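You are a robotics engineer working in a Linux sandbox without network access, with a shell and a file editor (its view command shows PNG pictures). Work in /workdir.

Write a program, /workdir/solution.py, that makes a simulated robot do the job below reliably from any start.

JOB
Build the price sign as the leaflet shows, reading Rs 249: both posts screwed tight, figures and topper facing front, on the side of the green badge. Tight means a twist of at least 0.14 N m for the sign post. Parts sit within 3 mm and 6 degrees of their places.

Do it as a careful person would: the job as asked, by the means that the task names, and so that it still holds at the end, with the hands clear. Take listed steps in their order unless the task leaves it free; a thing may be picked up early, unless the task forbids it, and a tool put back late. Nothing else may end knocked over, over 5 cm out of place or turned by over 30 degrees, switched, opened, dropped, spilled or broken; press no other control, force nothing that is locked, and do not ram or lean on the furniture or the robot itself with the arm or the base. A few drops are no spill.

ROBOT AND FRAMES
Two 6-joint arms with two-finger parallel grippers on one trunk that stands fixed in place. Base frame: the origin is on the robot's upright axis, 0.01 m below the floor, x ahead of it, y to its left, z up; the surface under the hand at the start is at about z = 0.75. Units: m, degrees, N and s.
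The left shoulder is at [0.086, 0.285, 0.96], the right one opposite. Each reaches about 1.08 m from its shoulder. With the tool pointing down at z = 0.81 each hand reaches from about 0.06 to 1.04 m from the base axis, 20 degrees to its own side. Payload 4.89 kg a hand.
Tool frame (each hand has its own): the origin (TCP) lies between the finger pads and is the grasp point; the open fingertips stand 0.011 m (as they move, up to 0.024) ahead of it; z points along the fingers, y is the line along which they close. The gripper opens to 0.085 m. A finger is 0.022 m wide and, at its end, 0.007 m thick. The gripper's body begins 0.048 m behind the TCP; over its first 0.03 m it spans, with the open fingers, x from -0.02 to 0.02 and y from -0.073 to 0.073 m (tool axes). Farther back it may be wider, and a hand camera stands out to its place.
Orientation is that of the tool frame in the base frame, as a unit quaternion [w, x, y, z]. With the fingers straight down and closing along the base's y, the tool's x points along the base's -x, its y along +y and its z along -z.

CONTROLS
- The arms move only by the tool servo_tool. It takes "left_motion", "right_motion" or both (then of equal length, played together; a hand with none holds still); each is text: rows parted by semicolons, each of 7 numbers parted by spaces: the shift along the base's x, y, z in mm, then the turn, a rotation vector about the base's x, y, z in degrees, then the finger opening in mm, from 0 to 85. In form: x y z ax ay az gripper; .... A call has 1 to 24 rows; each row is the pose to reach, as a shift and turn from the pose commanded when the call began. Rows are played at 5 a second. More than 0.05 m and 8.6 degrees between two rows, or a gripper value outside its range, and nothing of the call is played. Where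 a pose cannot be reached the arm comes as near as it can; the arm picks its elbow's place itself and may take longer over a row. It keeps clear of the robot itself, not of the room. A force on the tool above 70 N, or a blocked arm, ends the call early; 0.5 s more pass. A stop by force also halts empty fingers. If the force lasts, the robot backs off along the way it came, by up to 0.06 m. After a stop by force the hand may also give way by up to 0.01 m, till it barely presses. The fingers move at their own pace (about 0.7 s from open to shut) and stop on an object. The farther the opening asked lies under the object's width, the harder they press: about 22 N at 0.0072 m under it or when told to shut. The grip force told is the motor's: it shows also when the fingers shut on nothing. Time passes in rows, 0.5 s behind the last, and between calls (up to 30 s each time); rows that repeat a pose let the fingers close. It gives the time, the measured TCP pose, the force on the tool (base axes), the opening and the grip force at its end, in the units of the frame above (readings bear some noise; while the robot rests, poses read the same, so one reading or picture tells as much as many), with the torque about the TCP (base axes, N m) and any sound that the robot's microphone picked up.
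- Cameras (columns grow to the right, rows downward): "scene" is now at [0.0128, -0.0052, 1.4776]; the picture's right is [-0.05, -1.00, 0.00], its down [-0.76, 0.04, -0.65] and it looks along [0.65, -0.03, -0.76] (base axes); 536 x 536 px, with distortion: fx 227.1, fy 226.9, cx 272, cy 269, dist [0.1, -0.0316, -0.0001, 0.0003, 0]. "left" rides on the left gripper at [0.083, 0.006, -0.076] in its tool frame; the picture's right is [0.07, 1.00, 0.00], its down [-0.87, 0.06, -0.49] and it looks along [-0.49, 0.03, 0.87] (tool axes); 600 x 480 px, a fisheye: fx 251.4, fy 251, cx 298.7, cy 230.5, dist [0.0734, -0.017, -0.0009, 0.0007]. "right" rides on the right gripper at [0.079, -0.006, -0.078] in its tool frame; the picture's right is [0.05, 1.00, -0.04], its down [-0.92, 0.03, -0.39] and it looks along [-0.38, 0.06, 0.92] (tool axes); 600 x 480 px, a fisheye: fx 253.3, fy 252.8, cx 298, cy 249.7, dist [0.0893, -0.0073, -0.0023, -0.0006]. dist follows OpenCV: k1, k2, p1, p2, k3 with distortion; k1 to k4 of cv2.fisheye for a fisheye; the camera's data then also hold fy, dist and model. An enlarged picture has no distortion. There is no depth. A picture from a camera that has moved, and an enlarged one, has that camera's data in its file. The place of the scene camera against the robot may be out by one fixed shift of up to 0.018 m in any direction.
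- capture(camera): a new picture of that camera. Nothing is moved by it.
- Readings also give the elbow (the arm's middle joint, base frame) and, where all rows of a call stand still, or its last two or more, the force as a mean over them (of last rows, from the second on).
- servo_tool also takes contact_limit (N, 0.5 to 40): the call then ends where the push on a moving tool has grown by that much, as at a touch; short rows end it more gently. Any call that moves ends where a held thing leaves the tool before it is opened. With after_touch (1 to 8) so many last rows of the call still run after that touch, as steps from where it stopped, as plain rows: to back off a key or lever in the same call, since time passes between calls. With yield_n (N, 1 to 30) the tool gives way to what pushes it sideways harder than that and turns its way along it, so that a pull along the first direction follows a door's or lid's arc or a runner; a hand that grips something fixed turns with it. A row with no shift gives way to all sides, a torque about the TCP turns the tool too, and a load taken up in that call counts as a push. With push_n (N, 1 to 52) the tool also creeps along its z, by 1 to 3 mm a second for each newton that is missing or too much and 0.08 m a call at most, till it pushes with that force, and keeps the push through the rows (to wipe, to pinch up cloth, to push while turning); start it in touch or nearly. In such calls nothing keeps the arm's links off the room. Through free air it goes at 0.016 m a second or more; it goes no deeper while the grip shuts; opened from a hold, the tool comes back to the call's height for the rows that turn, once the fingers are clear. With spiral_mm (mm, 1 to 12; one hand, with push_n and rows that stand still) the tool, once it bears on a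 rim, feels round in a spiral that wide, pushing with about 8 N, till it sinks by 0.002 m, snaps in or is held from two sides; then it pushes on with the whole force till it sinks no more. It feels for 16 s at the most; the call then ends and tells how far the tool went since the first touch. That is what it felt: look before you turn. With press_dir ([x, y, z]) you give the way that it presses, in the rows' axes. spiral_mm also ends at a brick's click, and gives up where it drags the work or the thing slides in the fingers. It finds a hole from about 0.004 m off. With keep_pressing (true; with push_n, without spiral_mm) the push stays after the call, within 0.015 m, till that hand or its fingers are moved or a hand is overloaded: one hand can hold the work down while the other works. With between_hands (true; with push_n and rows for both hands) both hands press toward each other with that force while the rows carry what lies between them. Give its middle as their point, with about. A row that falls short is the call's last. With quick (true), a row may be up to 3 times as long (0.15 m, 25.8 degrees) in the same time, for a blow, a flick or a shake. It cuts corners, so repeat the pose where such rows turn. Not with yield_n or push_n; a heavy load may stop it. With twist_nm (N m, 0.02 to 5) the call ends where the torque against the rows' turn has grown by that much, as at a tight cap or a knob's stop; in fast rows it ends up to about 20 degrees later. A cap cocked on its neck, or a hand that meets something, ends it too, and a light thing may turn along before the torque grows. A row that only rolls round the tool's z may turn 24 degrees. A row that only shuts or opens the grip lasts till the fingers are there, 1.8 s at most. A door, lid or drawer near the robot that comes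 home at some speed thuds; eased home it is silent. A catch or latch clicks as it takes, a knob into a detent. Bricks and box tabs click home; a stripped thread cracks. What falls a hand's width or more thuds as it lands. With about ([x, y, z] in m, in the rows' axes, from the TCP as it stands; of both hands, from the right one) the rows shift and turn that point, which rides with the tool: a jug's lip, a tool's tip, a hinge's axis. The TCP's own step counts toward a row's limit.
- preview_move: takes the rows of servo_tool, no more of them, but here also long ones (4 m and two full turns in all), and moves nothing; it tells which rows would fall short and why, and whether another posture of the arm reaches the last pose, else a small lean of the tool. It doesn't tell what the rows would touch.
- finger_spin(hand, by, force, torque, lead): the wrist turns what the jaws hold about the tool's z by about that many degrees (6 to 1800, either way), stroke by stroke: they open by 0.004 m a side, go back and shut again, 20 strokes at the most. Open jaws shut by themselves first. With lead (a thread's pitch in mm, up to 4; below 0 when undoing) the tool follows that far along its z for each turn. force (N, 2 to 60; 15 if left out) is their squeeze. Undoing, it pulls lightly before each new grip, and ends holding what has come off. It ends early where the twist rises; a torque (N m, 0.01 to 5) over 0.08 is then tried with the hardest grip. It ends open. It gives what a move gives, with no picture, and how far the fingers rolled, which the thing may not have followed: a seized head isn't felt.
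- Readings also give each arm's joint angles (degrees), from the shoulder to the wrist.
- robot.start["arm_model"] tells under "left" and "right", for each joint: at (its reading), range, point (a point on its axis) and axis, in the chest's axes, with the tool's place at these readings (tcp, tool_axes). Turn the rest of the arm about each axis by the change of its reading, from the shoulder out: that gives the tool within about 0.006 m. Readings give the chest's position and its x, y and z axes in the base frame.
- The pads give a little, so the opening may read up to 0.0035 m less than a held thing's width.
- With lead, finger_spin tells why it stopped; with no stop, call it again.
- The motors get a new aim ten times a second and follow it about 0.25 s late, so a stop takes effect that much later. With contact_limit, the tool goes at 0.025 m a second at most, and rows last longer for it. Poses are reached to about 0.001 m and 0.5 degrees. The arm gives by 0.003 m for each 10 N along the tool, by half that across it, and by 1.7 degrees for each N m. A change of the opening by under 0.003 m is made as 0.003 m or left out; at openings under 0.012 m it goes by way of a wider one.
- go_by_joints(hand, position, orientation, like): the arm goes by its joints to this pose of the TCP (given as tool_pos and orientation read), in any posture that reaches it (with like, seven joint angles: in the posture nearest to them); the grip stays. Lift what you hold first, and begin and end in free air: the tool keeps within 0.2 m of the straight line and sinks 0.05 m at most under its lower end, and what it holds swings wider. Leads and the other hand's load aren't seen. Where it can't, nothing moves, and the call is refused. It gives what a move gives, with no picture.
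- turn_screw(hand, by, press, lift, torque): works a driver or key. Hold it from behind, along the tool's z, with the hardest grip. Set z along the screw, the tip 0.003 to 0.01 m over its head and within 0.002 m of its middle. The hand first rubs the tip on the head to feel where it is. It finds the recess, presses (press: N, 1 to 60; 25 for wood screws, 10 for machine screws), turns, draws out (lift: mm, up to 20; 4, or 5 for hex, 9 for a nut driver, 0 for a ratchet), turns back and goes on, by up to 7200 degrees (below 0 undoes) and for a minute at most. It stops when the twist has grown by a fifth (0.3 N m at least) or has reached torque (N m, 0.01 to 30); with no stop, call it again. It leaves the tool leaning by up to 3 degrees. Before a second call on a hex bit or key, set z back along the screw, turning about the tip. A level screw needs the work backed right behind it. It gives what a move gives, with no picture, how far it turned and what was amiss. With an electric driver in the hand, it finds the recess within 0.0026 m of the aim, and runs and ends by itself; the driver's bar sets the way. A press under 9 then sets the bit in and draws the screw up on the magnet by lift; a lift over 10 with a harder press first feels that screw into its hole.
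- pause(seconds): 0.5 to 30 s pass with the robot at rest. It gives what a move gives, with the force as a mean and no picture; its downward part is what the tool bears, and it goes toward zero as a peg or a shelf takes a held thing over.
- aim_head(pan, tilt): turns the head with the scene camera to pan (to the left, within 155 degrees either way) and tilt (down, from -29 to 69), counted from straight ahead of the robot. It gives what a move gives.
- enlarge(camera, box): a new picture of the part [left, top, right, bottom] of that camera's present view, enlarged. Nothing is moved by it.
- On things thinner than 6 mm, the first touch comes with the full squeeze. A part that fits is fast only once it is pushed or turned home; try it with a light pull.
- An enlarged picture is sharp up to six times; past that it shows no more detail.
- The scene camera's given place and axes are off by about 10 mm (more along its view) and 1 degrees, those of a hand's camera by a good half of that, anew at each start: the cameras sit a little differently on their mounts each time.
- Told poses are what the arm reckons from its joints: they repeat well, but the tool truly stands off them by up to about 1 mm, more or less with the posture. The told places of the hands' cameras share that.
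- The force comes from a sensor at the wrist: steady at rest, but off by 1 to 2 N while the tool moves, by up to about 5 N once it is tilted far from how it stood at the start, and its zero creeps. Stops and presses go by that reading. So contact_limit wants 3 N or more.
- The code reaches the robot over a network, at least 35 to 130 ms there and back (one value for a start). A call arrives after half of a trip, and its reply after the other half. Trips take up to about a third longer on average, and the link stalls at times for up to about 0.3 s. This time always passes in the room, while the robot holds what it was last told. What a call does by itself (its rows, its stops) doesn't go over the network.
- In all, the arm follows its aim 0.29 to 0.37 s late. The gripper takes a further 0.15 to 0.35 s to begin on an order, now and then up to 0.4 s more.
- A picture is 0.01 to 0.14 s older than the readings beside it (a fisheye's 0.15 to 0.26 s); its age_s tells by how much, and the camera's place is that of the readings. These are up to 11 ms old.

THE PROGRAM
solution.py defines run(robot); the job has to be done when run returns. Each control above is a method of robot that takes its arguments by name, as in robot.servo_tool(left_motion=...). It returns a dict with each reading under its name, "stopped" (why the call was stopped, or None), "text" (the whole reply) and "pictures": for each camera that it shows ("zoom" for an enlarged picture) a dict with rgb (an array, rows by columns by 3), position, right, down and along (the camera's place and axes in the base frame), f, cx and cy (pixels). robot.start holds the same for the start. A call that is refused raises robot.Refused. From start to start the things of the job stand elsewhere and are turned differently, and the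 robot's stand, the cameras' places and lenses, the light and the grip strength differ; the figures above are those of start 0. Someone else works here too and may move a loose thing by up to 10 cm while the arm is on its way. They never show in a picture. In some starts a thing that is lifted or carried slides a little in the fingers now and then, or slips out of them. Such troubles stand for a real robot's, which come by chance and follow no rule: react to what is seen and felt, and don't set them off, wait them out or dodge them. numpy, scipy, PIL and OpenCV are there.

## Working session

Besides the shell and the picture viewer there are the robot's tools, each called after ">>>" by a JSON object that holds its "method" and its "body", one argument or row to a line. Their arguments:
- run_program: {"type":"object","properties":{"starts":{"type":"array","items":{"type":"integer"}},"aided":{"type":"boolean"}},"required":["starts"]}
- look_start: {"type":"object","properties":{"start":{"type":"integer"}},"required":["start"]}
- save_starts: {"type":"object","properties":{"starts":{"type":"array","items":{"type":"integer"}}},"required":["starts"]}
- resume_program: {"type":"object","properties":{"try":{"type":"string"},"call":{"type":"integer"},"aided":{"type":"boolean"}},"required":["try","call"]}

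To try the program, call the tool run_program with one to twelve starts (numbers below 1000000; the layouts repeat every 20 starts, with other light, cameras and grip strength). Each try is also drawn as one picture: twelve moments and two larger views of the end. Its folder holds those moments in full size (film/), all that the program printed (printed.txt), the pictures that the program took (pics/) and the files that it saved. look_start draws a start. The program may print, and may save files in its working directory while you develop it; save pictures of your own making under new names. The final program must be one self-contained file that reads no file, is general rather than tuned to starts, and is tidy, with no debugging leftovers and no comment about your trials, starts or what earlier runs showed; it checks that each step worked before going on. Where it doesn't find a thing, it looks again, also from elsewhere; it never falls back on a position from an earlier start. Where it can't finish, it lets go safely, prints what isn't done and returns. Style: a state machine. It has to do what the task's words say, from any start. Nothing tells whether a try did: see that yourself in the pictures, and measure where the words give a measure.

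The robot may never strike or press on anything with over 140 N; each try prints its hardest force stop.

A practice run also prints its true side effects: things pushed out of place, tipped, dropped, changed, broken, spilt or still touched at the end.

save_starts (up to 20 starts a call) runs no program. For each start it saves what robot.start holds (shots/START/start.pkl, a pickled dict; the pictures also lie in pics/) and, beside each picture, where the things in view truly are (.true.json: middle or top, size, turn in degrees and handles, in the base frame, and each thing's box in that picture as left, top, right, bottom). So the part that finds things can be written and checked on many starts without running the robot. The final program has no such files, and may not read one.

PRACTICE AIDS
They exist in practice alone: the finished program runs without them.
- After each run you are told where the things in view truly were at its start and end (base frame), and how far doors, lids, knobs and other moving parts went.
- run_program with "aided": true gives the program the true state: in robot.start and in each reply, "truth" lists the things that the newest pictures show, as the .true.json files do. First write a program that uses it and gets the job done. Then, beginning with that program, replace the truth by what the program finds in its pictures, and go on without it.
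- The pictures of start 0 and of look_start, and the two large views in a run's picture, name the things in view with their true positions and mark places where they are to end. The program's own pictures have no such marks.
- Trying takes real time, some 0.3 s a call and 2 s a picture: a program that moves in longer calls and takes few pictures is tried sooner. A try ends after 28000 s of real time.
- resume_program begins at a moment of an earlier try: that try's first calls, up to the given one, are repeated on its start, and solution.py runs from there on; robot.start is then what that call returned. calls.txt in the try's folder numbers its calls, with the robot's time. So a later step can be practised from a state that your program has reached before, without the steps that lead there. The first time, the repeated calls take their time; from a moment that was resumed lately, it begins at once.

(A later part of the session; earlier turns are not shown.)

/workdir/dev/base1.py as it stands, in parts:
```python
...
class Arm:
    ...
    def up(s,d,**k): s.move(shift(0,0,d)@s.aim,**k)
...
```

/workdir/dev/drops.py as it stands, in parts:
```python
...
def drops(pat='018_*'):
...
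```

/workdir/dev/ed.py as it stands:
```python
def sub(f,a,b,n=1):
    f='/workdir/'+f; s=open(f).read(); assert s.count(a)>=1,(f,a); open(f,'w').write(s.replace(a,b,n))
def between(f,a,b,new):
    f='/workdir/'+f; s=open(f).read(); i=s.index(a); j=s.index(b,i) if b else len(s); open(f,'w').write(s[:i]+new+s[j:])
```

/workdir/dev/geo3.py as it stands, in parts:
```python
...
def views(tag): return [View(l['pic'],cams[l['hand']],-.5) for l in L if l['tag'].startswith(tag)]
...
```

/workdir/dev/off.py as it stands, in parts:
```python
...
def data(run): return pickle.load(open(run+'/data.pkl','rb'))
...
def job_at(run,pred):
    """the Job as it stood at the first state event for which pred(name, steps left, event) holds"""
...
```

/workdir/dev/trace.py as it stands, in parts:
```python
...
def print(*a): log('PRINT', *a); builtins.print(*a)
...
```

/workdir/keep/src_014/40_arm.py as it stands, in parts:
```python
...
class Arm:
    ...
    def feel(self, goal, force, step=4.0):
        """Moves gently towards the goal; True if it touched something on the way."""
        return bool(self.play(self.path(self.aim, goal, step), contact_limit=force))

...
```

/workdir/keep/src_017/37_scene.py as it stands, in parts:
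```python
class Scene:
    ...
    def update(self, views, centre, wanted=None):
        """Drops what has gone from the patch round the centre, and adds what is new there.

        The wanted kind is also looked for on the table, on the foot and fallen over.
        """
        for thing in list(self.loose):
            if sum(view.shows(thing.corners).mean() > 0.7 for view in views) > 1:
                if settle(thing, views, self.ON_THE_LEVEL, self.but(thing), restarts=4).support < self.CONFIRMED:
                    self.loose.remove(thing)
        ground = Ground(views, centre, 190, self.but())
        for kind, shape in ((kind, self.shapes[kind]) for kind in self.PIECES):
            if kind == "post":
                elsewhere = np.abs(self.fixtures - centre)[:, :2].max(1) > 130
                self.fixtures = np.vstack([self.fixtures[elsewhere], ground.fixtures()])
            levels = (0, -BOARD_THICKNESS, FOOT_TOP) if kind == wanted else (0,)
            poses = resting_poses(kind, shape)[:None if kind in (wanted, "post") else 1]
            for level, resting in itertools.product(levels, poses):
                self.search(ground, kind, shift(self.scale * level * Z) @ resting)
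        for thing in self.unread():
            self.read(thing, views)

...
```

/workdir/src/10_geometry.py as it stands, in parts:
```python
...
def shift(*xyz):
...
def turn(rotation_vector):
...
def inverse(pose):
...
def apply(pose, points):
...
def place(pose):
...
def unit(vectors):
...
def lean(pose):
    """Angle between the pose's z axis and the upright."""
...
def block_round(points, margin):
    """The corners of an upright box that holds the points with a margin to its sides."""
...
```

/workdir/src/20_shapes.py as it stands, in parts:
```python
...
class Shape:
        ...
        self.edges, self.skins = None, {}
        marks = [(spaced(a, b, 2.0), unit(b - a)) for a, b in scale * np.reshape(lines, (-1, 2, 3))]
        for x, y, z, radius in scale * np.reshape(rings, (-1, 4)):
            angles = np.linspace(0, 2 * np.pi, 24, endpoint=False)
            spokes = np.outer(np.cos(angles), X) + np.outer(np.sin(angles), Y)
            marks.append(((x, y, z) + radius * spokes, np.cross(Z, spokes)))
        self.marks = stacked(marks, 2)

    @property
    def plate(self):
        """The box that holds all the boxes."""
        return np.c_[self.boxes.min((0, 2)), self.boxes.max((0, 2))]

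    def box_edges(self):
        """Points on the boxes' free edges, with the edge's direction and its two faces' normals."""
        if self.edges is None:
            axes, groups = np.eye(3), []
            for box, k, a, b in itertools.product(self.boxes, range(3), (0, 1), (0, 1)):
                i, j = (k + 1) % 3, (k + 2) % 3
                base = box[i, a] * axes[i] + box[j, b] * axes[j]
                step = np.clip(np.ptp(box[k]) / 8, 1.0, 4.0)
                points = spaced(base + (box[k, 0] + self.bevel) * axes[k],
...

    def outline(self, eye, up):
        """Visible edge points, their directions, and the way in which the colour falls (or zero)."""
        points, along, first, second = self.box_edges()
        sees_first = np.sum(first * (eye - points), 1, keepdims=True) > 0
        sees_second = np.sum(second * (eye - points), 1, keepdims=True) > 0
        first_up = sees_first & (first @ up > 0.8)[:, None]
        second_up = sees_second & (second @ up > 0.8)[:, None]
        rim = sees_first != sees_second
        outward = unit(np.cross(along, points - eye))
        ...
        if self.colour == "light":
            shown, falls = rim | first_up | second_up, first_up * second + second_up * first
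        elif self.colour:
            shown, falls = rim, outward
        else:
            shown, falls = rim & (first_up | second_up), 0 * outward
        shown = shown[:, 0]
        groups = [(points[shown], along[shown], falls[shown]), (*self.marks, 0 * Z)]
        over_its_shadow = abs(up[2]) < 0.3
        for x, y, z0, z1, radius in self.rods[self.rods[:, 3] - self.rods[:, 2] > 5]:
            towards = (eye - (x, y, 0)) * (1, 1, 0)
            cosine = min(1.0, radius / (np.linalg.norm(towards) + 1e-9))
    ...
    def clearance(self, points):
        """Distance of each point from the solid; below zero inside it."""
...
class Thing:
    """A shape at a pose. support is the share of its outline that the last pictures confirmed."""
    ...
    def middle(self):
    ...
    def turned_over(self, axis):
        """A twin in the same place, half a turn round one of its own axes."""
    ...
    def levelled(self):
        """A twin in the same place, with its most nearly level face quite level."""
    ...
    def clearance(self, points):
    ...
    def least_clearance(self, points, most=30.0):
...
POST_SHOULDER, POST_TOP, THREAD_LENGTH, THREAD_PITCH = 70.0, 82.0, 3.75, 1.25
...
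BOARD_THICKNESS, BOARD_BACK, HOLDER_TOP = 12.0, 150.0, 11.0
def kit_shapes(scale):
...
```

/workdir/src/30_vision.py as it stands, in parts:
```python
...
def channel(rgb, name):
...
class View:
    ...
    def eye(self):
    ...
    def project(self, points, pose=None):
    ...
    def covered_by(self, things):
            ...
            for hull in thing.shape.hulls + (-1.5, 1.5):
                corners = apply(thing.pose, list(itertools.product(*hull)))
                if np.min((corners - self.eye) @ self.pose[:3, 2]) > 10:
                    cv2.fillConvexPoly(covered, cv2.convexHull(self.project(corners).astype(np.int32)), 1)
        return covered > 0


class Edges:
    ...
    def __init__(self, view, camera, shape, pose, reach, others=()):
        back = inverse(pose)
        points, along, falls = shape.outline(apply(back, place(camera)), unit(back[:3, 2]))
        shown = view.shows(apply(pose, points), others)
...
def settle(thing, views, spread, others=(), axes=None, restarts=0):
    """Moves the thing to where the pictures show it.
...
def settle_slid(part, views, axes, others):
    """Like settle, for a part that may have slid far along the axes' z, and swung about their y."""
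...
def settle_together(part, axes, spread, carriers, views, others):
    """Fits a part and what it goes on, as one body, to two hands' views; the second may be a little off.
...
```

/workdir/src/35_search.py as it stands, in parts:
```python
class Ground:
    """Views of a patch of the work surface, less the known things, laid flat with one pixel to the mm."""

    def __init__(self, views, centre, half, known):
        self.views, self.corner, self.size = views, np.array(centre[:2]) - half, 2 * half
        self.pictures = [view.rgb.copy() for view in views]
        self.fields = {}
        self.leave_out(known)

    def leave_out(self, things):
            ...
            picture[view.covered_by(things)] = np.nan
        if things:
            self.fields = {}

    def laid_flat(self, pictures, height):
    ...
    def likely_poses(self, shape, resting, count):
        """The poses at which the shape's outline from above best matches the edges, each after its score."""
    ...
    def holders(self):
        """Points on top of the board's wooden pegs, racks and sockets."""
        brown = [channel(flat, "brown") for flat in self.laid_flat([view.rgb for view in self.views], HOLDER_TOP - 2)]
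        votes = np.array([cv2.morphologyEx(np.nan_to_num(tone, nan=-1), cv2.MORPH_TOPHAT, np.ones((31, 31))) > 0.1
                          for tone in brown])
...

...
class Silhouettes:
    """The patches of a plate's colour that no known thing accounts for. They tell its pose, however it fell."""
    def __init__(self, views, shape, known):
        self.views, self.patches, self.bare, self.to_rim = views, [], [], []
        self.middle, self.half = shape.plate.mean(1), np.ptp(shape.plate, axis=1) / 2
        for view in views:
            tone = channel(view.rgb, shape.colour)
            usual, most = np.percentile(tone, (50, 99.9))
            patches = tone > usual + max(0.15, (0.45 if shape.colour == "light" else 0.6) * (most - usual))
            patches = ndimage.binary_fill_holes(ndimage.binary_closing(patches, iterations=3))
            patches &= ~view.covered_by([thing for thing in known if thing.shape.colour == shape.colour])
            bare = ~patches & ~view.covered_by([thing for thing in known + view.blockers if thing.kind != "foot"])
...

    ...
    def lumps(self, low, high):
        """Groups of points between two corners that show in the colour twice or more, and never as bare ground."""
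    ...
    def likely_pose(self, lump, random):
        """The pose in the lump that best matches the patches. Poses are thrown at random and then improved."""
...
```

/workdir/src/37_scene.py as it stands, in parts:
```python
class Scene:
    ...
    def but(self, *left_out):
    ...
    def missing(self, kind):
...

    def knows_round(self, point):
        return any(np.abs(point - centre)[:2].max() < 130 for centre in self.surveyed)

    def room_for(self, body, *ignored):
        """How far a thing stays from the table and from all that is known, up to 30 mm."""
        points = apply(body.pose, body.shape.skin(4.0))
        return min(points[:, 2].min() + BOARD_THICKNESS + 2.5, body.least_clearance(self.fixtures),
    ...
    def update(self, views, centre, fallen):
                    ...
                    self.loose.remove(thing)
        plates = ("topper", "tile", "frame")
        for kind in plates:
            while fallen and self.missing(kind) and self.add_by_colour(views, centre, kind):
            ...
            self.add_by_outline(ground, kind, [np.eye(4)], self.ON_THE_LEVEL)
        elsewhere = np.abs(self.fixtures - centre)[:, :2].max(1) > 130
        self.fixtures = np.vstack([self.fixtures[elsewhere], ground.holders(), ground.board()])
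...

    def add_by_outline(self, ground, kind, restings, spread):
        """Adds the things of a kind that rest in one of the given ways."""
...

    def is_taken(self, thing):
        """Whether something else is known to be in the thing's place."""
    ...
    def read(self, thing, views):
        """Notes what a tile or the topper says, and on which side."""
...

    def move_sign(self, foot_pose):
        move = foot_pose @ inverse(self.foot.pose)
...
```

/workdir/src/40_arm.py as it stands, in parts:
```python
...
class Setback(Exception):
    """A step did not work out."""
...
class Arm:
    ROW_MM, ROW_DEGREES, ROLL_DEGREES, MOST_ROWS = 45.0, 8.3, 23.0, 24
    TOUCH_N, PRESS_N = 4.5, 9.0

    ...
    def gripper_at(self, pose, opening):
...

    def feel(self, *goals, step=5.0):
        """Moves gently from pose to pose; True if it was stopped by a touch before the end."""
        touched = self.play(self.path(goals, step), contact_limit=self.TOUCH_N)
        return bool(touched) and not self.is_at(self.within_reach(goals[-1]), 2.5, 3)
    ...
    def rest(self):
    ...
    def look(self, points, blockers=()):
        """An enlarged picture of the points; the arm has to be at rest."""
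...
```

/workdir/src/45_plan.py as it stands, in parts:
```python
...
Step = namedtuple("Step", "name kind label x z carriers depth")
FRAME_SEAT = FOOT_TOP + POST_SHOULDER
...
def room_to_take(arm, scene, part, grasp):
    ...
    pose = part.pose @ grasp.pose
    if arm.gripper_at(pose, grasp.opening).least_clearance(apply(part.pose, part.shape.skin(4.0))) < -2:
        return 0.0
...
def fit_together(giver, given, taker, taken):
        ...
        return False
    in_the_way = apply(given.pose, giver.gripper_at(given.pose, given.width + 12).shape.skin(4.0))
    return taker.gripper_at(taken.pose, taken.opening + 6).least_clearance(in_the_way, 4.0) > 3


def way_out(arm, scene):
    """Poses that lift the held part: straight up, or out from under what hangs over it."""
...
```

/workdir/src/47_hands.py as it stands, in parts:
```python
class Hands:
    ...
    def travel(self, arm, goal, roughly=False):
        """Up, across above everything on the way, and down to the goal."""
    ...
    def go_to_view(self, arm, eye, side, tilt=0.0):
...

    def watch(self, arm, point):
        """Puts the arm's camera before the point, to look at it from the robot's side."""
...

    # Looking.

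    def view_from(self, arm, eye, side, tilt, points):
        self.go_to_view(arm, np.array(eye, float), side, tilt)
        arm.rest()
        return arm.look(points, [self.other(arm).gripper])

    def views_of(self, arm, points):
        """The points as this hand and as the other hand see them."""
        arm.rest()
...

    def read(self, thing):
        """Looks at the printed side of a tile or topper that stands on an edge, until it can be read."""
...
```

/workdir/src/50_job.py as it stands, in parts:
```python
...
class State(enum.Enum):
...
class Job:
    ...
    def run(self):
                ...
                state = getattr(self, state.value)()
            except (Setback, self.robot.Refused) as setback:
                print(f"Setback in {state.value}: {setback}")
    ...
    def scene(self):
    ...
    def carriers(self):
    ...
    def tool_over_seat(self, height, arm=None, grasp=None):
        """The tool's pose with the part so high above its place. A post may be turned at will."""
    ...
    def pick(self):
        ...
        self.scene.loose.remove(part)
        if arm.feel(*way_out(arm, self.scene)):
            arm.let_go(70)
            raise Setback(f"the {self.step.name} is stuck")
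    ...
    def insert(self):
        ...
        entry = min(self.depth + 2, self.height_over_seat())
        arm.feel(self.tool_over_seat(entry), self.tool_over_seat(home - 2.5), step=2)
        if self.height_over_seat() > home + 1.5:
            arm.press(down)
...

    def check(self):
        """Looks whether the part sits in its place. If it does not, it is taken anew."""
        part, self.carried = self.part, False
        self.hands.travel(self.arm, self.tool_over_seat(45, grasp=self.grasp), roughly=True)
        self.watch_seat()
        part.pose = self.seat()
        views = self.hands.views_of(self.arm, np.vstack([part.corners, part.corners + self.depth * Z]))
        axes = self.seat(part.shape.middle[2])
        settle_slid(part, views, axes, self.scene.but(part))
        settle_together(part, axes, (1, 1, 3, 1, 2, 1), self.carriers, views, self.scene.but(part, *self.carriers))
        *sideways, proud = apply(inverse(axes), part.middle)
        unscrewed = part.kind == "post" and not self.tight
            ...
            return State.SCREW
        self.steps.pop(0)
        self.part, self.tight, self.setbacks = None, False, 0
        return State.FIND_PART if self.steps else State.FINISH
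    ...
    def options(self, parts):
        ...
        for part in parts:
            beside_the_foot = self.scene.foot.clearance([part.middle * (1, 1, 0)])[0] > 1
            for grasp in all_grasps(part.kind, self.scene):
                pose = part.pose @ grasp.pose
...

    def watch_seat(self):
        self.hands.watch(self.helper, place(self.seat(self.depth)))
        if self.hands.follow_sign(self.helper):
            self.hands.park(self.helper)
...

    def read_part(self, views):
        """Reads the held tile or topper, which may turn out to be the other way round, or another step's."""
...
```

View /workdir/view/drops.png

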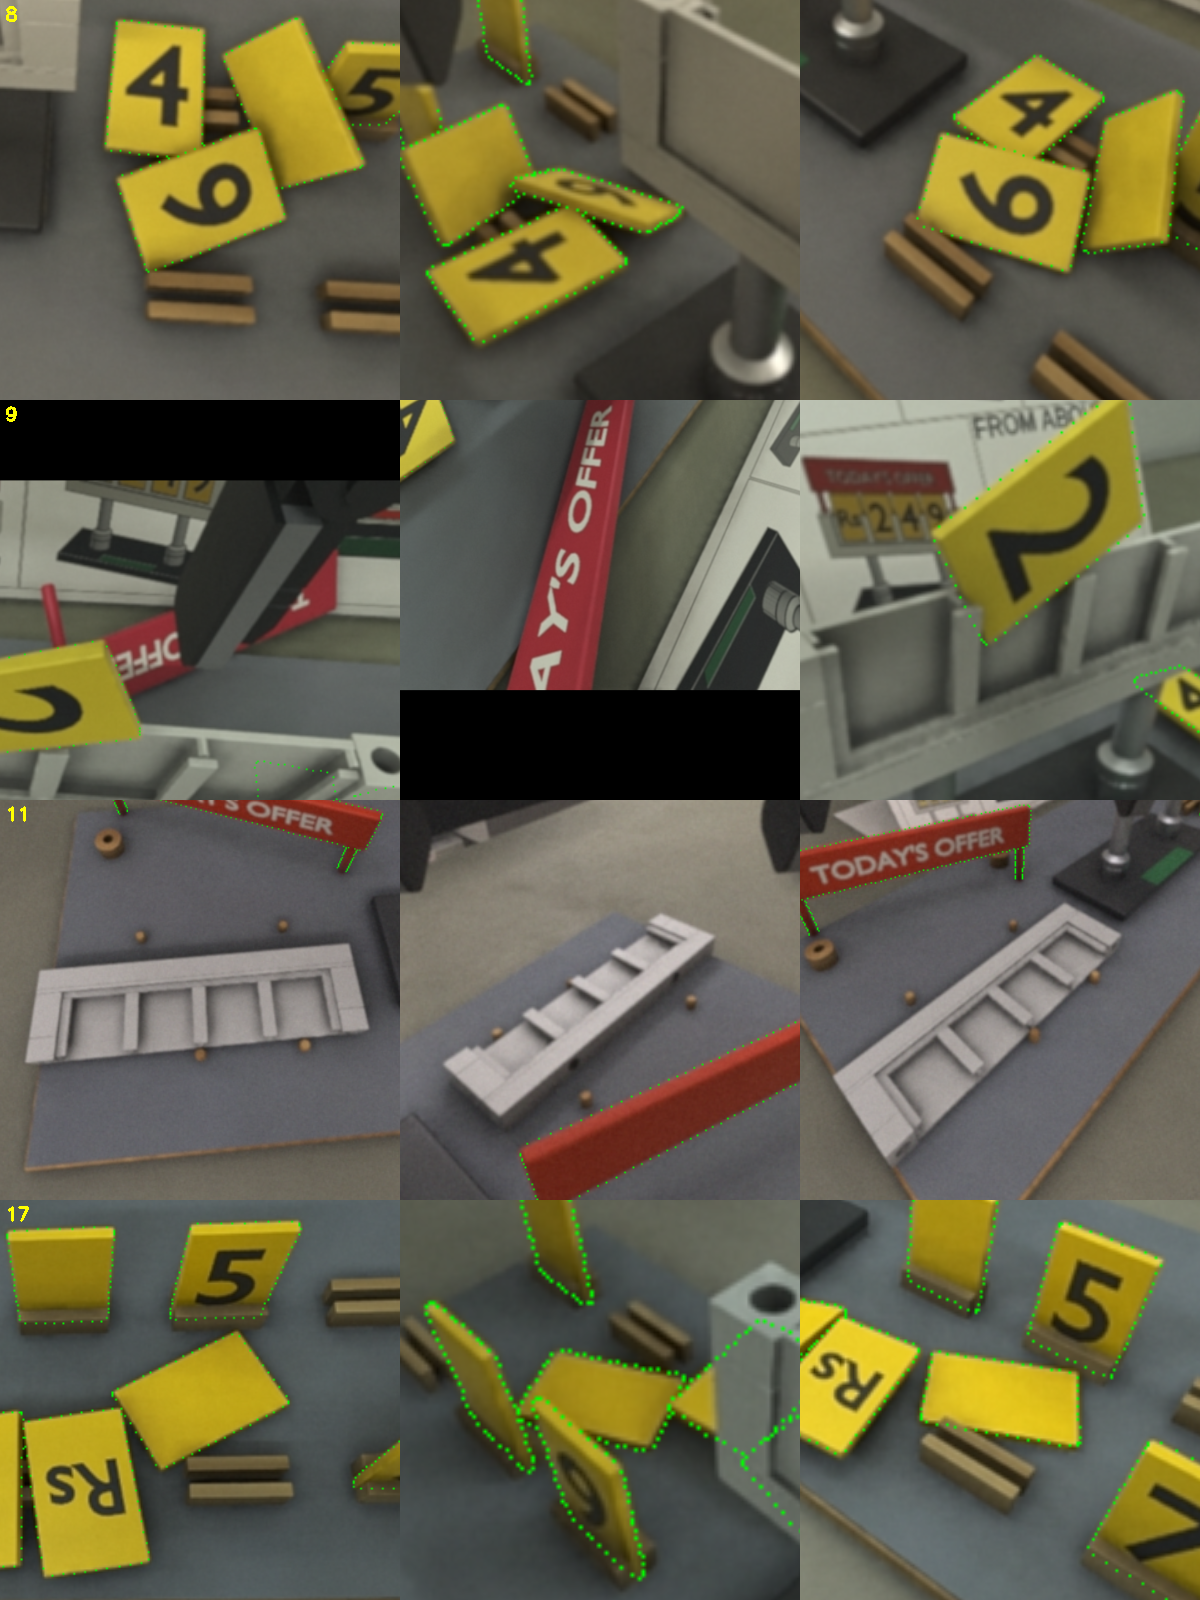

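```bash
cd /workdir && cat > /tmp/e.py <<'EOF'
exec(open('/workdir/dev/ed.py').read())
# scene: upright first
between('src/37_scene.py','        plates = ("topper", "tile", "frame")\n','        elsewhere = ','''        ground = Ground(views, centre, 190, self.but())
        for kind in ("topper", "tile", "frame"):
            self.add_by_outline(ground, kind, [np.eye(4)], self.ON_THE_LEVEL, self.CONFIRMED + 0.12 * fallen)
            while fallen and self.missing(kind) and self.add_by_colour(ground, centre, kind):
                pass
''')
between('src/37_scene.py','    def add_by_outline(','    def is_taken(','''    def add_by_outline(self, ground, kind, restings, spread, least=CONFIRMED):
        """Adds the things of a kind that rest in one of the given ways."""
        shape, count = self.shapes[kind], self.missing(kind)
        guesses = [guess for resting in restings if count for guess in ground.likely_poses(shape, resting, count + 3)]
        for score, pose in sorted(guesses, key=lambda guess: -guess[0]):
            thing = Thing(kind, shape, pose)
            if self.missing(kind) and score > (0.29 if kind == "post" else 0.38) and not self.is_taken(thing):
                self.add_best(ground, [thing, thing.turned_over(Z)] if kind == "frame" else [thing], spread, least)

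    def add_by_colour(self, ground, centre, kind):
        """Adds one plate of a kind, in whatever pose. False if there is none."""
        silhouettes = Silhouettes(ground.views, self.shapes[kind], self.but())
        low, high = centre[:2] - 220, np.minimum(centre[:2] + 220, (np.inf, BOARD_BACK + 90))
        for lump in silhouettes.lumps((*low, 2 - BOARD_THICKNESS), (*high, 190)):
            thing = Thing(kind, self.shapes[kind], silhouettes.likely_pose(lump, self.random))
            axes = (0 * X, X, Y, Z)[:{"tile": 1, "topper": 2, "frame": 4}[kind]]
            twins = [twin.turned_over(axis) for twin in (thing.levelled(), thing) for axis in axes]
            if self.add_best(ground, twins, self.ANYHOW):
                return True
        return False

    def add_best(self, ground, twins, spread, least=CONFIRMED):
        """Adds the twin that fits the views best. False if even that one has less than the least support."""
        thing = max((settle(twin, ground.views, spread, self.but()) for twin in twins), key=lambda twin: twin.support)
        if 0.25 < thing.support < 0.7:
            settle(thing, ground.views, spread, self.but(), restarts=12)
        if thing.support < least or self.is_taken(thing):
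            return False
        self.loose.append(thing)
        ground.leave_out([thing])
        return True

''')
sub('src/35_search.py','''        self.pictures = [view.rgb.copy() for view in views]
        self.fields = {}
        self.leave_out(known)
''','''        self.pictures = [view.rgb.copy() for view in views[:3]]
        self.fields = {}
        self.leave_out(known)
''')
sub('src/35_search.py','''        if things:
            self.fields = {}
''','''        self.fields = {}
''')
sub('src/35_search.py','"""Views of a patch of the work surface, less the known things, laid flat with one pixel to the mm."""','"""Views of a patch of the work surface. The first three, less the known things, are laid flat at a pixel a mm."""')
sub('src/35_search.py','''        brown = [channel(flat, "brown") for flat in self.laid_flat([view.rgb for view in self.views], HOLDER_TOP - 2)]
''','''        whole = [view.rgb for view in self.views[:3]]
        brown = [channel(flat, "brown") for flat in self.laid_flat(whole, HOLDER_TOP - 2)]
''')
# both hands on a part
sub('src/45_plan.py','''    in_the_way = apply(given.pose, giver.gripper_at(given.pose, given.width + 12).shape.skin(4.0))
    return taker.gripper_at(taken.pose, taken.opening + 6).least_clearance(in_the_way, 4.0) > 3
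''','''    openings = ((given.width, taken.opening + 6), (given.width, taken.width), (given.width + 12, taken.width))
    return all(taker.gripper_at(taken.pose, coming).least_clearance(giver.gripper_at(given.pose, going).skin, 4.0) > 3
               for going, coming in openings)
''')
sub('src/45_plan.py','least_clearance(apply(part.pose, part.shape.skin(4.0)))','least_clearance(part.skin)')
sub('src/37_scene.py','points = apply(body.pose, body.shape.skin(4.0))','points = body.skin')
sub('src/20_shapes.py','''    @property
    def bottom(self):''','''    @property
    def skin(self):
        return apply(self.pose, self.shape.skin(4.0))

    @property
    def bottom(self):''')
# feel with a limit
sub('src/40_arm.py','''    def feel(self, *goals, step=5.0):''','''    def feel(self, *goals, step=5.0, force=TOUCH_N):''')
sub('src/40_arm.py','contact_limit=self.TOUCH_N)','contact_limit=force)')
sub('src/40_arm.py','TOUCH_N, PRESS_N = 4.5, 9.0','TOUCH_N, PRESS_N, PULL_N = 4.5, 9.0, 18.0')
EOF
python /tmp/e.py; cat > /tmp/a.py <<'EOF'
exec(open('/workdir/dev/drops.py').read().split("if __name__")[0])
for k,(run,e,st,T) in enumerate(drops()):
    if k!=11: continue
    j=job_at(run,lambda n,s,x:x[3]==st[3] and x[1]==st[1]); sc=j.scene
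    V=[j.view(n) for n in e[2]]
    S=Silhouettes(V,sc.shapes['frame'],sc.but()); c=e[3]
    L=S.lumps((*(c[:2]-220),-10),(*(c[:2]+220),190))
    print(T,[(len(l),l.min(0),l.max(0)) for l in L])
    for l in L:
      for i in range(3):
        t=Thing('frame',sc.shapes['frame'],S.likely_pose(l,sc.random)); print(t.middle,t.pose[:3,:3].T.ravel())
    ims=[]
    for v,p,b in zip(V,S.patches,S.bare):
        im=v.raw[:,:,::-1].copy(); im[p]=(im[p]*0.5+(0,127,0)); im[~p&~b]//=3; ims.append(cv2.resize(im,(400,400)))
    cv2.imwrite('/workdir/view/a.png',np.vstack([np.hstack(ims[:4]),np.hstack(ims[4:]+[0*ims[0]])]))
EOF
python /tmp/a.py
```

```text
[('sign frame', array([-223.42,  -24.34,    7.63]), {'size': [0.208, 0.017, 0.054], 'yaw': 96.0, 'tilt': 90, 'foot_top_z': [0.747, 0.764]})] [(7812, array([-160.06,  162.08,  -10.  ]), array([ 11.94, 226.08, 142.  ])), (2639, array([-324.06,  -49.92,  -10.  ]), array([-124.06,   -1.92,   42.  ])), (221, array([-168.06,   82.08,  154.  ]), array([-84.06, 118.08, 186.  ])), (174, array([-328.06,  106.08,  166.  ]), array([-216.06,  142.08,  186.  ]))]
[-110.11  217.94   87.34] [-0.12  0.39  0.91 -0.04 -0.92  0.39  0.99  0.01  0.12]
[-86.44 171.62  97.39] [ 0.2  -0.06  0.98 -0.03  1.    0.07 -0.98 -0.04  0.2 ]
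[-109.67  223.33   83.19] [ 0.14 -0.44 -0.89 -0.06 -0.9   0.44 -0.99 -0.01 -0.15]
[-223.56  -20.79   -1.27] [-1.   -0.01 -0.   -0.    0.82 -0.57  0.01 -0.57 -0.82]
[-224.36  -20.75   -1.35] [-1.   -0.01 -0.01 -0.    0.82 -0.57  0.01 -0.57 -0.82]
[-223.59  -20.55   -0.8 ] [ 1.    0.01  0.01  0.   -0.82  0.57  0.01 -0.57 -0.82]
[-71.52 189.82 136.62] [-0.71 -0.13  0.69  0.33  0.8   0.49 -0.62  0.58 -0.53]
[-168.8   199.32  201.66] [-0.56 -0.76  0.32 -0.71  0.24 -0.66  0.42 -0.6  -0.68]
[-179.48  196.14  182.71] [ 0.68  0.02 -0.74  0.24  0.94  0.25  0.7  -0.34  0.63]
[-207.24  160.87  201.99] [-0.53 -0.71  0.47 -0.82  0.29 -0.49  0.21 -0.64 -0.73]
[-263.94  149.75  278.34] [ 0.1   0.09 -0.99  0.04 -1.   -0.09 -0.99 -0.03 -0.1 ]
[-290.21  192.39  270.56] [-0.14  0.33  0.93  0.04  0.94 -0.33 -0.99 -0.01 -0.15]
```

View /workdir/view/a.png

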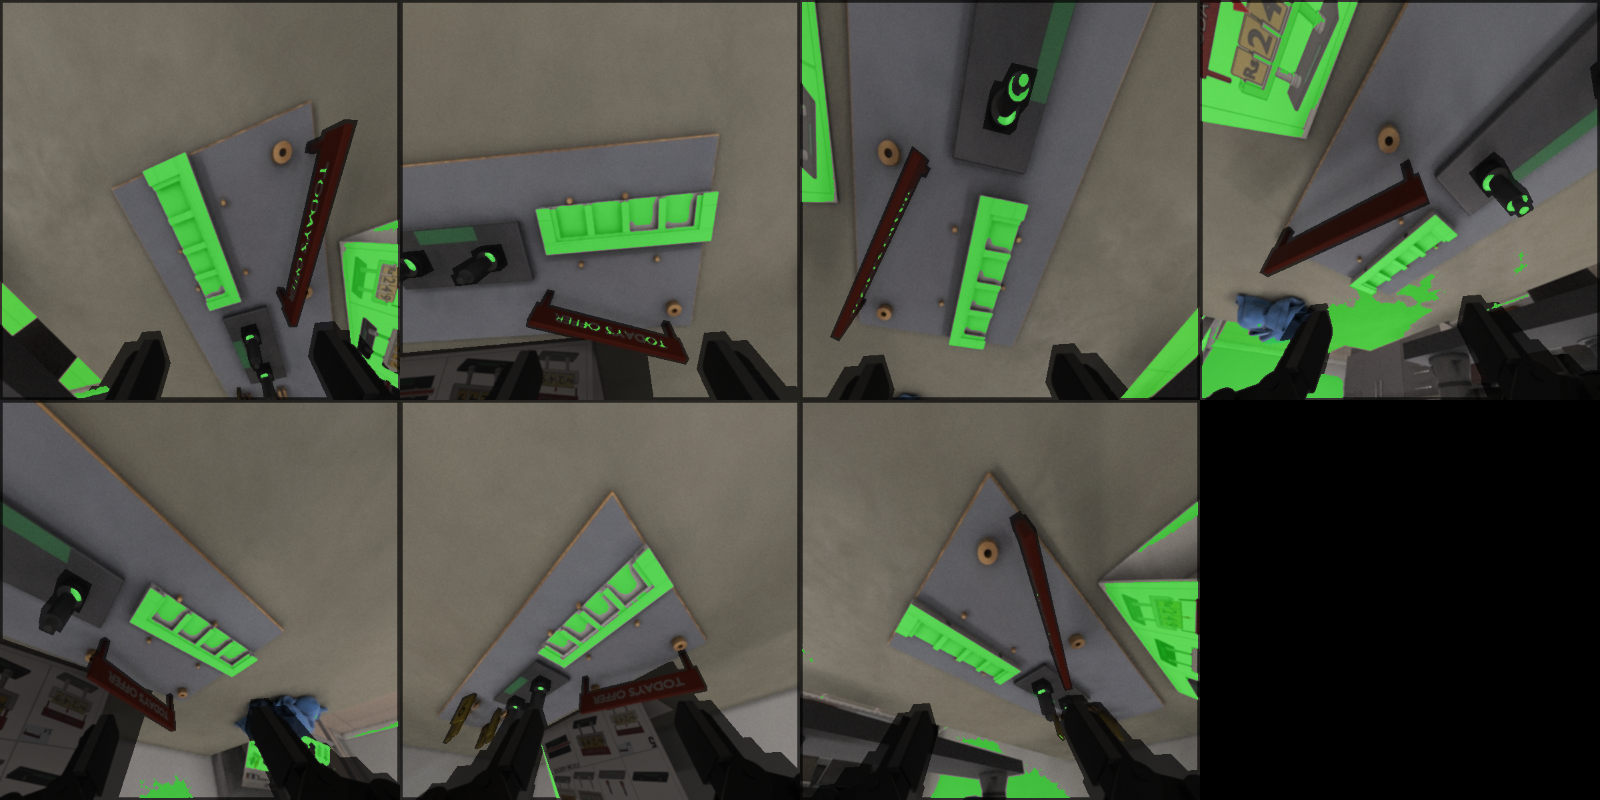

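```bash
cd /workdir && cat > /tmp/e.py <<'EOF'
exec(open('/workdir/dev/ed.py').read())
sub('src/30_vision.py','''                corners = apply(thing.pose, list(itertools.product(*hull)))
                if np.min((corners - self.eye) @ self.pose[:3, 2]) > 10:
                    cv2.fillConvexPoly(covered, cv2.convexHull(self.project(corners).astype(np.int32)), 1)
''','''                points = apply(thing.pose, list(itertools.product(*np.linspace(*hull.T, 7).T)))
                ahead = points[(points - self.eye) @ self.pose[:3, 2] > 20]
                if len(ahead):
                    cv2.fillConvexPoly(covered, cv2.convexHull(self.project(ahead).astype(np.int32)), 1)
''')
sub('src/35_search.py','''            patches = tone > usual + max(0.15, (0.45 if shape.colour == "light" else 0.6) * (most - usual))
            patches = ndimage.binary_fill_holes(ndimage.binary_closing(patches, iterations=3))
''','''            patches = tone > usual + max(0.15, contrast * (most - usual))
            patches = ndimage.binary_fill_holes(ndimage.binary_closing(patches, iterations=gap))
''')
sub('src/35_search.py','''        self.middle, self.half = shape.plate.mean(1), np.ptp(shape.plate, axis=1) / 2
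''','''        self.middle, self.half = shape.plate.mean(1), np.ptp(shape.plate, axis=1) / 2
        contrast, gap = (0.45, 7) if shape.colour == "light" else (0.6, 3)
''')
EOF
python /tmp/e.py; (python dev/t6.py 7 100,104,105,110,111,103 > /tmp/t6a.txt 2>&1 &) ; python dev/t6.py 7 112,114,115,116,117,118 > /tmp/t6b.txt 2>&1; sleep 20; cat /tmp/t6a.txt /tmp/t6b.txt | cut -c1-220
```

```text
0 tile Rs OK ['rupee=None s0.93 d1 l92/90'] gone [] 8s
1 tile 2 OK ['rupee=None s0.95 d1 l91/90', 'two=2 s0.95 d1 l90/90'] gone [] 12s
2 tile 4 OK ['rupee=None s0.87 d2 l92/90', 'four=None s0.86 d2 l107/105'] gone [] 13s
3 tile 9 OK ['rupee=None s0.84 d1 l88/90', 'nine=9 s0.96 d0 l56/55', 'four=None s0.86 d1 l105/105', 'two=2 s0.97 d1 l90/90'] gone [] 17s
4 topper OK ['topper=offer s0.82 d0 l3/4', 'rupee=None s0.92 d2 l88/90'] gone [] 17s
5 tile Rs OK ['rupee=None s0.90 d1 l76/104', 'five=5 s0.81 d0 l3/4'] gone ['tile'] 14s
6 tile 2 OK ['two=2 s0.92 d1 l65/65', 'rupee=None s0.98 d1 l104/104'] gone [] 10s
7 tile 4 OK ['four=4 s0.82 d1 l0/0', 'rupee=None s0.94 d1 l76/104', 'two=2 s0.92 d1 l65/65', 'five=None s0.68 d17 l90/4'] gone ['tile'] 15s
8 tile 9 OK ['four=4 s0.74 d2 l90/90', 'rupee=None s0.81 d1 l104/104', 'two=2 s0.80 d2 l65/64', 'nine=9 s0.74 d1 l90/90', 'five=5 s0.72 d1 l1/4'] gone ['tile'] 27s
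9 topper MISS ['four=4 s0.72 d3 l90/90', 'nine=9 s0.64 d1 l90/90', 'two=2 s0.96 d1 l63/63', 'rupee=None s0.92 d1 l76/104'] gone [] 32s
10 frame OK ['topper=offer s0.78 d1 l106/105', 'frame=None s0.84 d1 l76/76'] gone ['topper'] 21s
11 frame OK ['frame=None s0.67 d1 l89/90'] gone [] 19s
12 topper OK ['topper=offer s0.92 d1 l0/0', 'frame=None s0.72 d1 l89/90'] gone [] 16s
13 frame OK ['frame=None s0.79 d1 l93/94'] gone [] 17s
14 topper OK ['topper=offer s0.90 d1 l80/80', 'frame=None s0.80 d1 l104/105'] gone [] 22s
15 tile Rs OK ['rupee=Rs s0.83 d1 l0/0'] gone [] 5s
16 tile 2 OK ['rupee=Rs s0.69 d2 l91/90', 'two=None s0.65 d1 l80/100'] gone [] 15s
17 tile 4 OK ['four=None s0.86 d2 l91/90', 'two=None s0.81 d1 l90/90', 'rupee=Rs s0.70 d2 l90/90'] gone [] 15s
18 tile 9 OK ['nine=9 s0.74 d1 l0/1', 'four=None s0.82 d2 l89/90', 'rupee=Rs s0.70 d2 l92/90', 'two=None s0.73 d1 l90/90'] gone [] 14s
19 topper OK ['topper=offer s0.73 d0 l89/90', 'two=None s0.82 d1 l89/90', 'rupee=Rs s0.70 d0 l90/90', 'nine=None s0.69 d12 l0/0'] gone [] 20s
20 right post OK ['post=None s0.77 d0 l96/96'] gone [] 6s
21 left post MISS [] gone [] 14s
22 frame OK ['frame=None s0.88 d1 l94/94', 'post=None s0.68 d1 l96/96'] gone [] 20s
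23 right post MISS [] gone [] 12s
24 left post OK ['post=None s0.57 d0 l96/96'] gone [] 19s
25 frame OK ['frame=None s0.84 d2 l89/90', 'post=None s0.58 d1 l96/96'] gone [] 23s
26 frame OK ['frame=None s0.77 d2 l90/90'] gone [] 20s
27 topper OK ['topper=offer s0.84 d2 l4/4', 'frame=None s0.77 d2 l90/90'] gone [] 17s
28 tile Rs OK ['rupee=Rs s0.91 d1 l19/19'] gone [] 11s
29 tile 2 OK ['two=None s0.84 d1 l92/93', 'rupee=Rs s0.89 d0 l19/19'] gone [] 13s
30 tile 4 OK ['four=4 s0.93 d0 l0/0', 'two=None s0.86 d1 l93/92', 'rupee=Rs s0.93 d0 l19/19'] gone [] 11s
31 tile 9 OK ['four=None s0.93 d0 l0/0', 'nine=9 s0.72 d2 l87/90', 'two=None s0.83 d1 l87/92', 'rupee=Rs s0.83 d1 l20/20'] gone [] 17s
32 topper OK ['topper=offer s0.92 d3 l102/101'] gone [] 17s
33 tile Rs OK ['rupee=None s0.88 d1 l92/90'] gone [] 5s
34 tile 2 OK ['five=5 s0.72 d1 l0/0', 'rupee=None s0.82 d2 l94/90', 'two=2 s0.85 d1 l85/85'] gone ['tile'] 11s
35 tile 4 OK ['four=4 s0.88 d1 l0/0', 'five=5 s0.73 d1 l0/0', 'two=2 s0.86 d1 l85/85', 'rupee=None s0.85 d2 l86/90'] gone ['tile'] 11s
36 tile 9 OK ['four=None s0.87 d1 l0/0', 'five=5 s0.75 d1 l0/0', 'nine=None s0.71 d1 l90/90', 'two=2 s0.87 d1 l85/85'] gone ['tile'] 12s
37 topper OK ['topper=offer s0.91 d1 l107/106', 'rupee=None s0.88 d1 l89/90', 'two=2 s0.90 d1 l85/85'] gone ['tile'] 18s
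```

```bash
cd /workdir && python dev/showcrop.py 019_start201 60 28 29
```

```text
(no output)
```

View /workdir/view/fit.png

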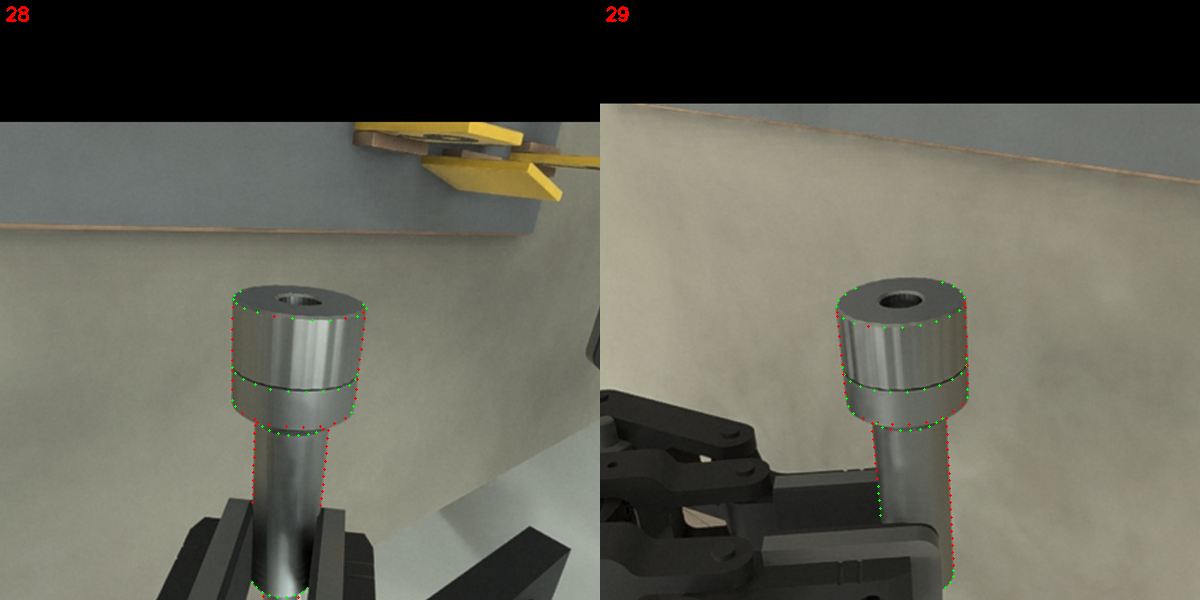

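```bash
cd /workdir && cat > /tmp/e.py <<'EOF'
exec(open('/workdir/dev/ed.py').read())
sub('src/20_shapes.py','def outline(self, eye, up):','def outline(self, eye, up, aloft=False):')
sub('src/20_shapes.py','over_its_shadow = abs(up[2]) < 0.3','over_its_shadow = abs(up[2]) < 0.3 and not aloft')
sub('src/30_vision.py','shape.outline(apply(back, place(camera)), unit(back[:3, 2]))','shape.outline(apply(back, place(camera)), unit(back[:3, 2]), pose[2, 3] > 45)')
# watch from several sides
between('src/47_hands.py','    def watch(self','    # Looking.','''    def watch(self, arm, point, attempt=0):
        """Puts the arm's camera before the point, on the robot's side; somewhere else for each attempt."""
        swing, height = ((22, 135), (50, 135), (35, 190))[attempt % 3]
        side = -90 + swing * arm.side
        self.go_to_view(arm, point + apply(turn(side * Z), (265, 0, height)), side, 50)

''')
sub('src/50_job.py','''    def watch_seat(self):
        self.hands.watch(self.helper, place(self.seat(self.depth)))
''','''    def watch_seat(self, attempt=0):
        self.hands.watch(self.helper, place(self.seat(self.depth)), self.setbacks + attempt)
''')
# pick
sub('src/50_job.py','''        arm.rest()
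        view = arm.look(block_round(part.corners, 15))
        if settle(part, [view], (1.5, 1.5, 0.3, 0.2, 0.2, 2), self.scene.but(part), restarts=3).support < 0.5:
            raise Setback(f"the {self.step.name} is no longer where it was")
''','''        if not self.hands.confirms(arm, part):
            self.scene.loose.remove(part)
            raise Setback(f"the {self.step.name} is no longer where it was")
''')
sub('src/47_hands.py','''    def read(self, thing):''','''    def confirms(self, arm, thing):
        """Looks at the thing from where the arm is, and notes its exact place. False if it is not there."""
        arm.rest()
        views, others = [arm.look(block_round(thing.corners, 15))], self.scene.but(thing)
        if settle(thing, views, (1.5, 1.5, 0.3, 0.2, 0.2, 2), others, restarts=3).support < 0.6:
            settle(thing, views, (1.5, 1.5, 0.3, 3, 3, 3), others, restarts=8)
        return thing.support > 0.5

    def read(self, thing):''')
sub('src/50_job.py','''        if arm.feel(*way_out(arm, self.scene)):
''','''        if arm.feel(*way_out(arm, self.scene), force=arm.TOUCH_N if self.scene.is_on_foot(part) else arm.PULL_N):
''')
sub('src/50_job.py','''            beside_the_foot = self.scene.foot.clearance([part.middle * (1, 1, 0)])[0] > 1
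''','''            beside_the_foot = not self.scene.is_on_foot(part)
''')
sub('src/37_scene.py','''    def knows_round(''','''    def is_on_foot(self, thing):
        return self.foot.clearance([thing.middle * (1, 1, 0)])[0] < 1

    def knows_round(''')
# insert with trim
sub('src/50_job.py','''        arm.feel(self.tool_over_seat(entry), self.tool_over_seat(home - 2.5), step=2)
''','''        against_sag = shift((place(arm.aim @ arm.in_hand) - place(self.part.pose)) * (0.6, 0.6, 0))
        arm.feel(*(against_sag @ self.tool_over_seat(height) for height in (entry, home - 2.5)), step=2)
''')
# check
between('src/50_job.py','    def check(self):','        self.steps.pop(0)\n        self.part, self.tight','''    def check(self):
        """Looks whether the part sits in its place, from two sides if need be. If it does not, it is taken anew."""
        self.carried = False
        self.hands.travel(self.arm, self.tool_over_seat(45, grasp=self.grasp), roughly=True)
        if not any(self.sits_in_place(attempt) for attempt in range(2)):
            if not self.tight:
                self.scene.take_off_sign(self.part)
            raise Setback(f"the {self.step.name} does not sit in its place")
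        if self.part.kind == "post" and not self.tight:
            return State.SCREW
''')
sub('src/37_scene.py','''    def move_sign(''','''    def take_off_sign(self, thing):
        """Counts the thing as loose again, if it was seen at all."""
        self.sign.remove(thing)
        if thing.support > self.CONFIRMED:
            self.loose.append(thing)

    def move_sign(''')
sub('src/50_job.py','''    def read_part(self''','''    def sits_in_place(self, attempt):
        """Measures the part that has been let go against its carriers."""
        part = self.part
        self.watch_seat(attempt)
        part.pose, axes = self.seat(), self.seat(part.shape.middle[2])
        views = self.hands.views_of(self.arm, np.vstack([part.corners, part.corners + self.depth * Z]))
        settle_slid(part, views, axes, self.scene.but(part))
        settle_together(part, axes, (1, 1, 3, 1, 2, 1), self.carriers, views, self.scene.but(part, *self.carriers))
        *sideways, proud = apply(inverse(self.seat(part.shape.middle[2])), part.middle)
        if part.kind == "post" and not self.tight:
            proud -= THREAD_LENGTH
        return part.support > 0.45 and np.hypot(*sideways) < 2.5 and proud < 2.2 and lean(part.pose) < 4

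    def read_part(self''')
sub('src/50_job.py','except (Setback, self.robot.Refused) as setback:','except (Setback, self.robot.Refused, ValueError) as setback:')
EOF
python /tmp/e.py; cat > /tmp/a.py <<'EOF'
# statistics of check results
exec(open('/workdir/dev/off.py').read())
rows={}
for run in sorted(glob.glob('/workdir/runs/019_*')):
    D=data(run); st=None
    for e in D['events']:
        if e[0]=='state': st=e
        elif e[0]=='fit' and st[1]=='check' and len(e[2])>1:
            step=Step(*st[4]['order'][0]); sc=st[4]['scale']; sh=kit_shapes(sc)
            (k,p,_,su),(ck,cp,_,cs)=e[2][:2]; base=FRAME_SEAT if ck=='frame' else 0
            seat=cp@shift(sc*np.array([step.x,0,step.z-base])+sh[k].middle[2]*Z)
            rows.setdefault(k,[]).append(np.r_[apply(inverse(seat),apply(p,sh[k].middle)),lean(p),su,cs])
for k,v in rows.items():
    v=np.array(v); print(k,len(v),'\n min',v.min(0),'\n max',v.max(0),'\n mean',v.mean(0),'\n sd',v.std(0))
print(np.array(rows['topper']))
EOF
python /tmp/a.py
```

```text
post 44 
 min [-0.08 -0.35  0.45  0.09  0.87  0.97] 
 max [0.22 0.04 4.79 0.49 0.97 1.  ] 
 mean [ 0.08 -0.12  2.32  0.28  0.93  1.  ] 
 sd [0.09 0.09 1.79 0.1  0.03 0.01]
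frame 11 
 min [-0.42 -1.23 -0.2   0.11  0.65  0.9 ] 
 max [ 1.43 -0.12  0.52  1.01  0.76  0.99] 
 mean [ 0.2  -0.75  0.13  0.41  0.72  0.94] 
 sd [0.5  0.31 0.22 0.27 0.03 0.03]
tile 42 
 min [-0.71 -0.47 -0.03  0.19  0.68  0.61] 
 max [0.41 1.48 4.86 1.94 1.   0.77] 
 mean [-0.12  0.26  0.3   0.7   0.89  0.7 ] 
 sd [0.3  0.37 0.72 0.44 0.06 0.04]
topper 10 
 min [-0.89 -0.74 -1.16  0.15  0.87  0.43] 
 max [0.43 3.72 0.05 5.2  0.98 0.57] 
 mean [-0.12  0.77 -0.32  1.26  0.95  0.52] 
 sd [0.44 1.39 0.34 1.4  0.04 0.04]
[[-0.12  0.27 -0.11  0.56  0.96  0.54]
 [ 0.11 -0.25 -0.09  1.16  0.96  0.57]
 [ 0.19 -0.39 -0.05  0.5   0.97  0.56]
 [ 0.43  0.74 -0.39  1.44  0.96  0.49]
 [-0.59  3.72 -0.3   5.2   0.91  0.53]
 [ 0.22 -0.5  -0.08  0.15  0.98  0.5 ]
 [ 0.36  1.48 -0.64  1.53  0.91  0.43]
 [-0.89  2.63 -1.16  0.34  0.87  0.46]
 [-0.67 -0.74  0.05  0.39  0.98  0.52]
 [-0.25  0.7  -0.4   1.32  0.94  0.56]]
```

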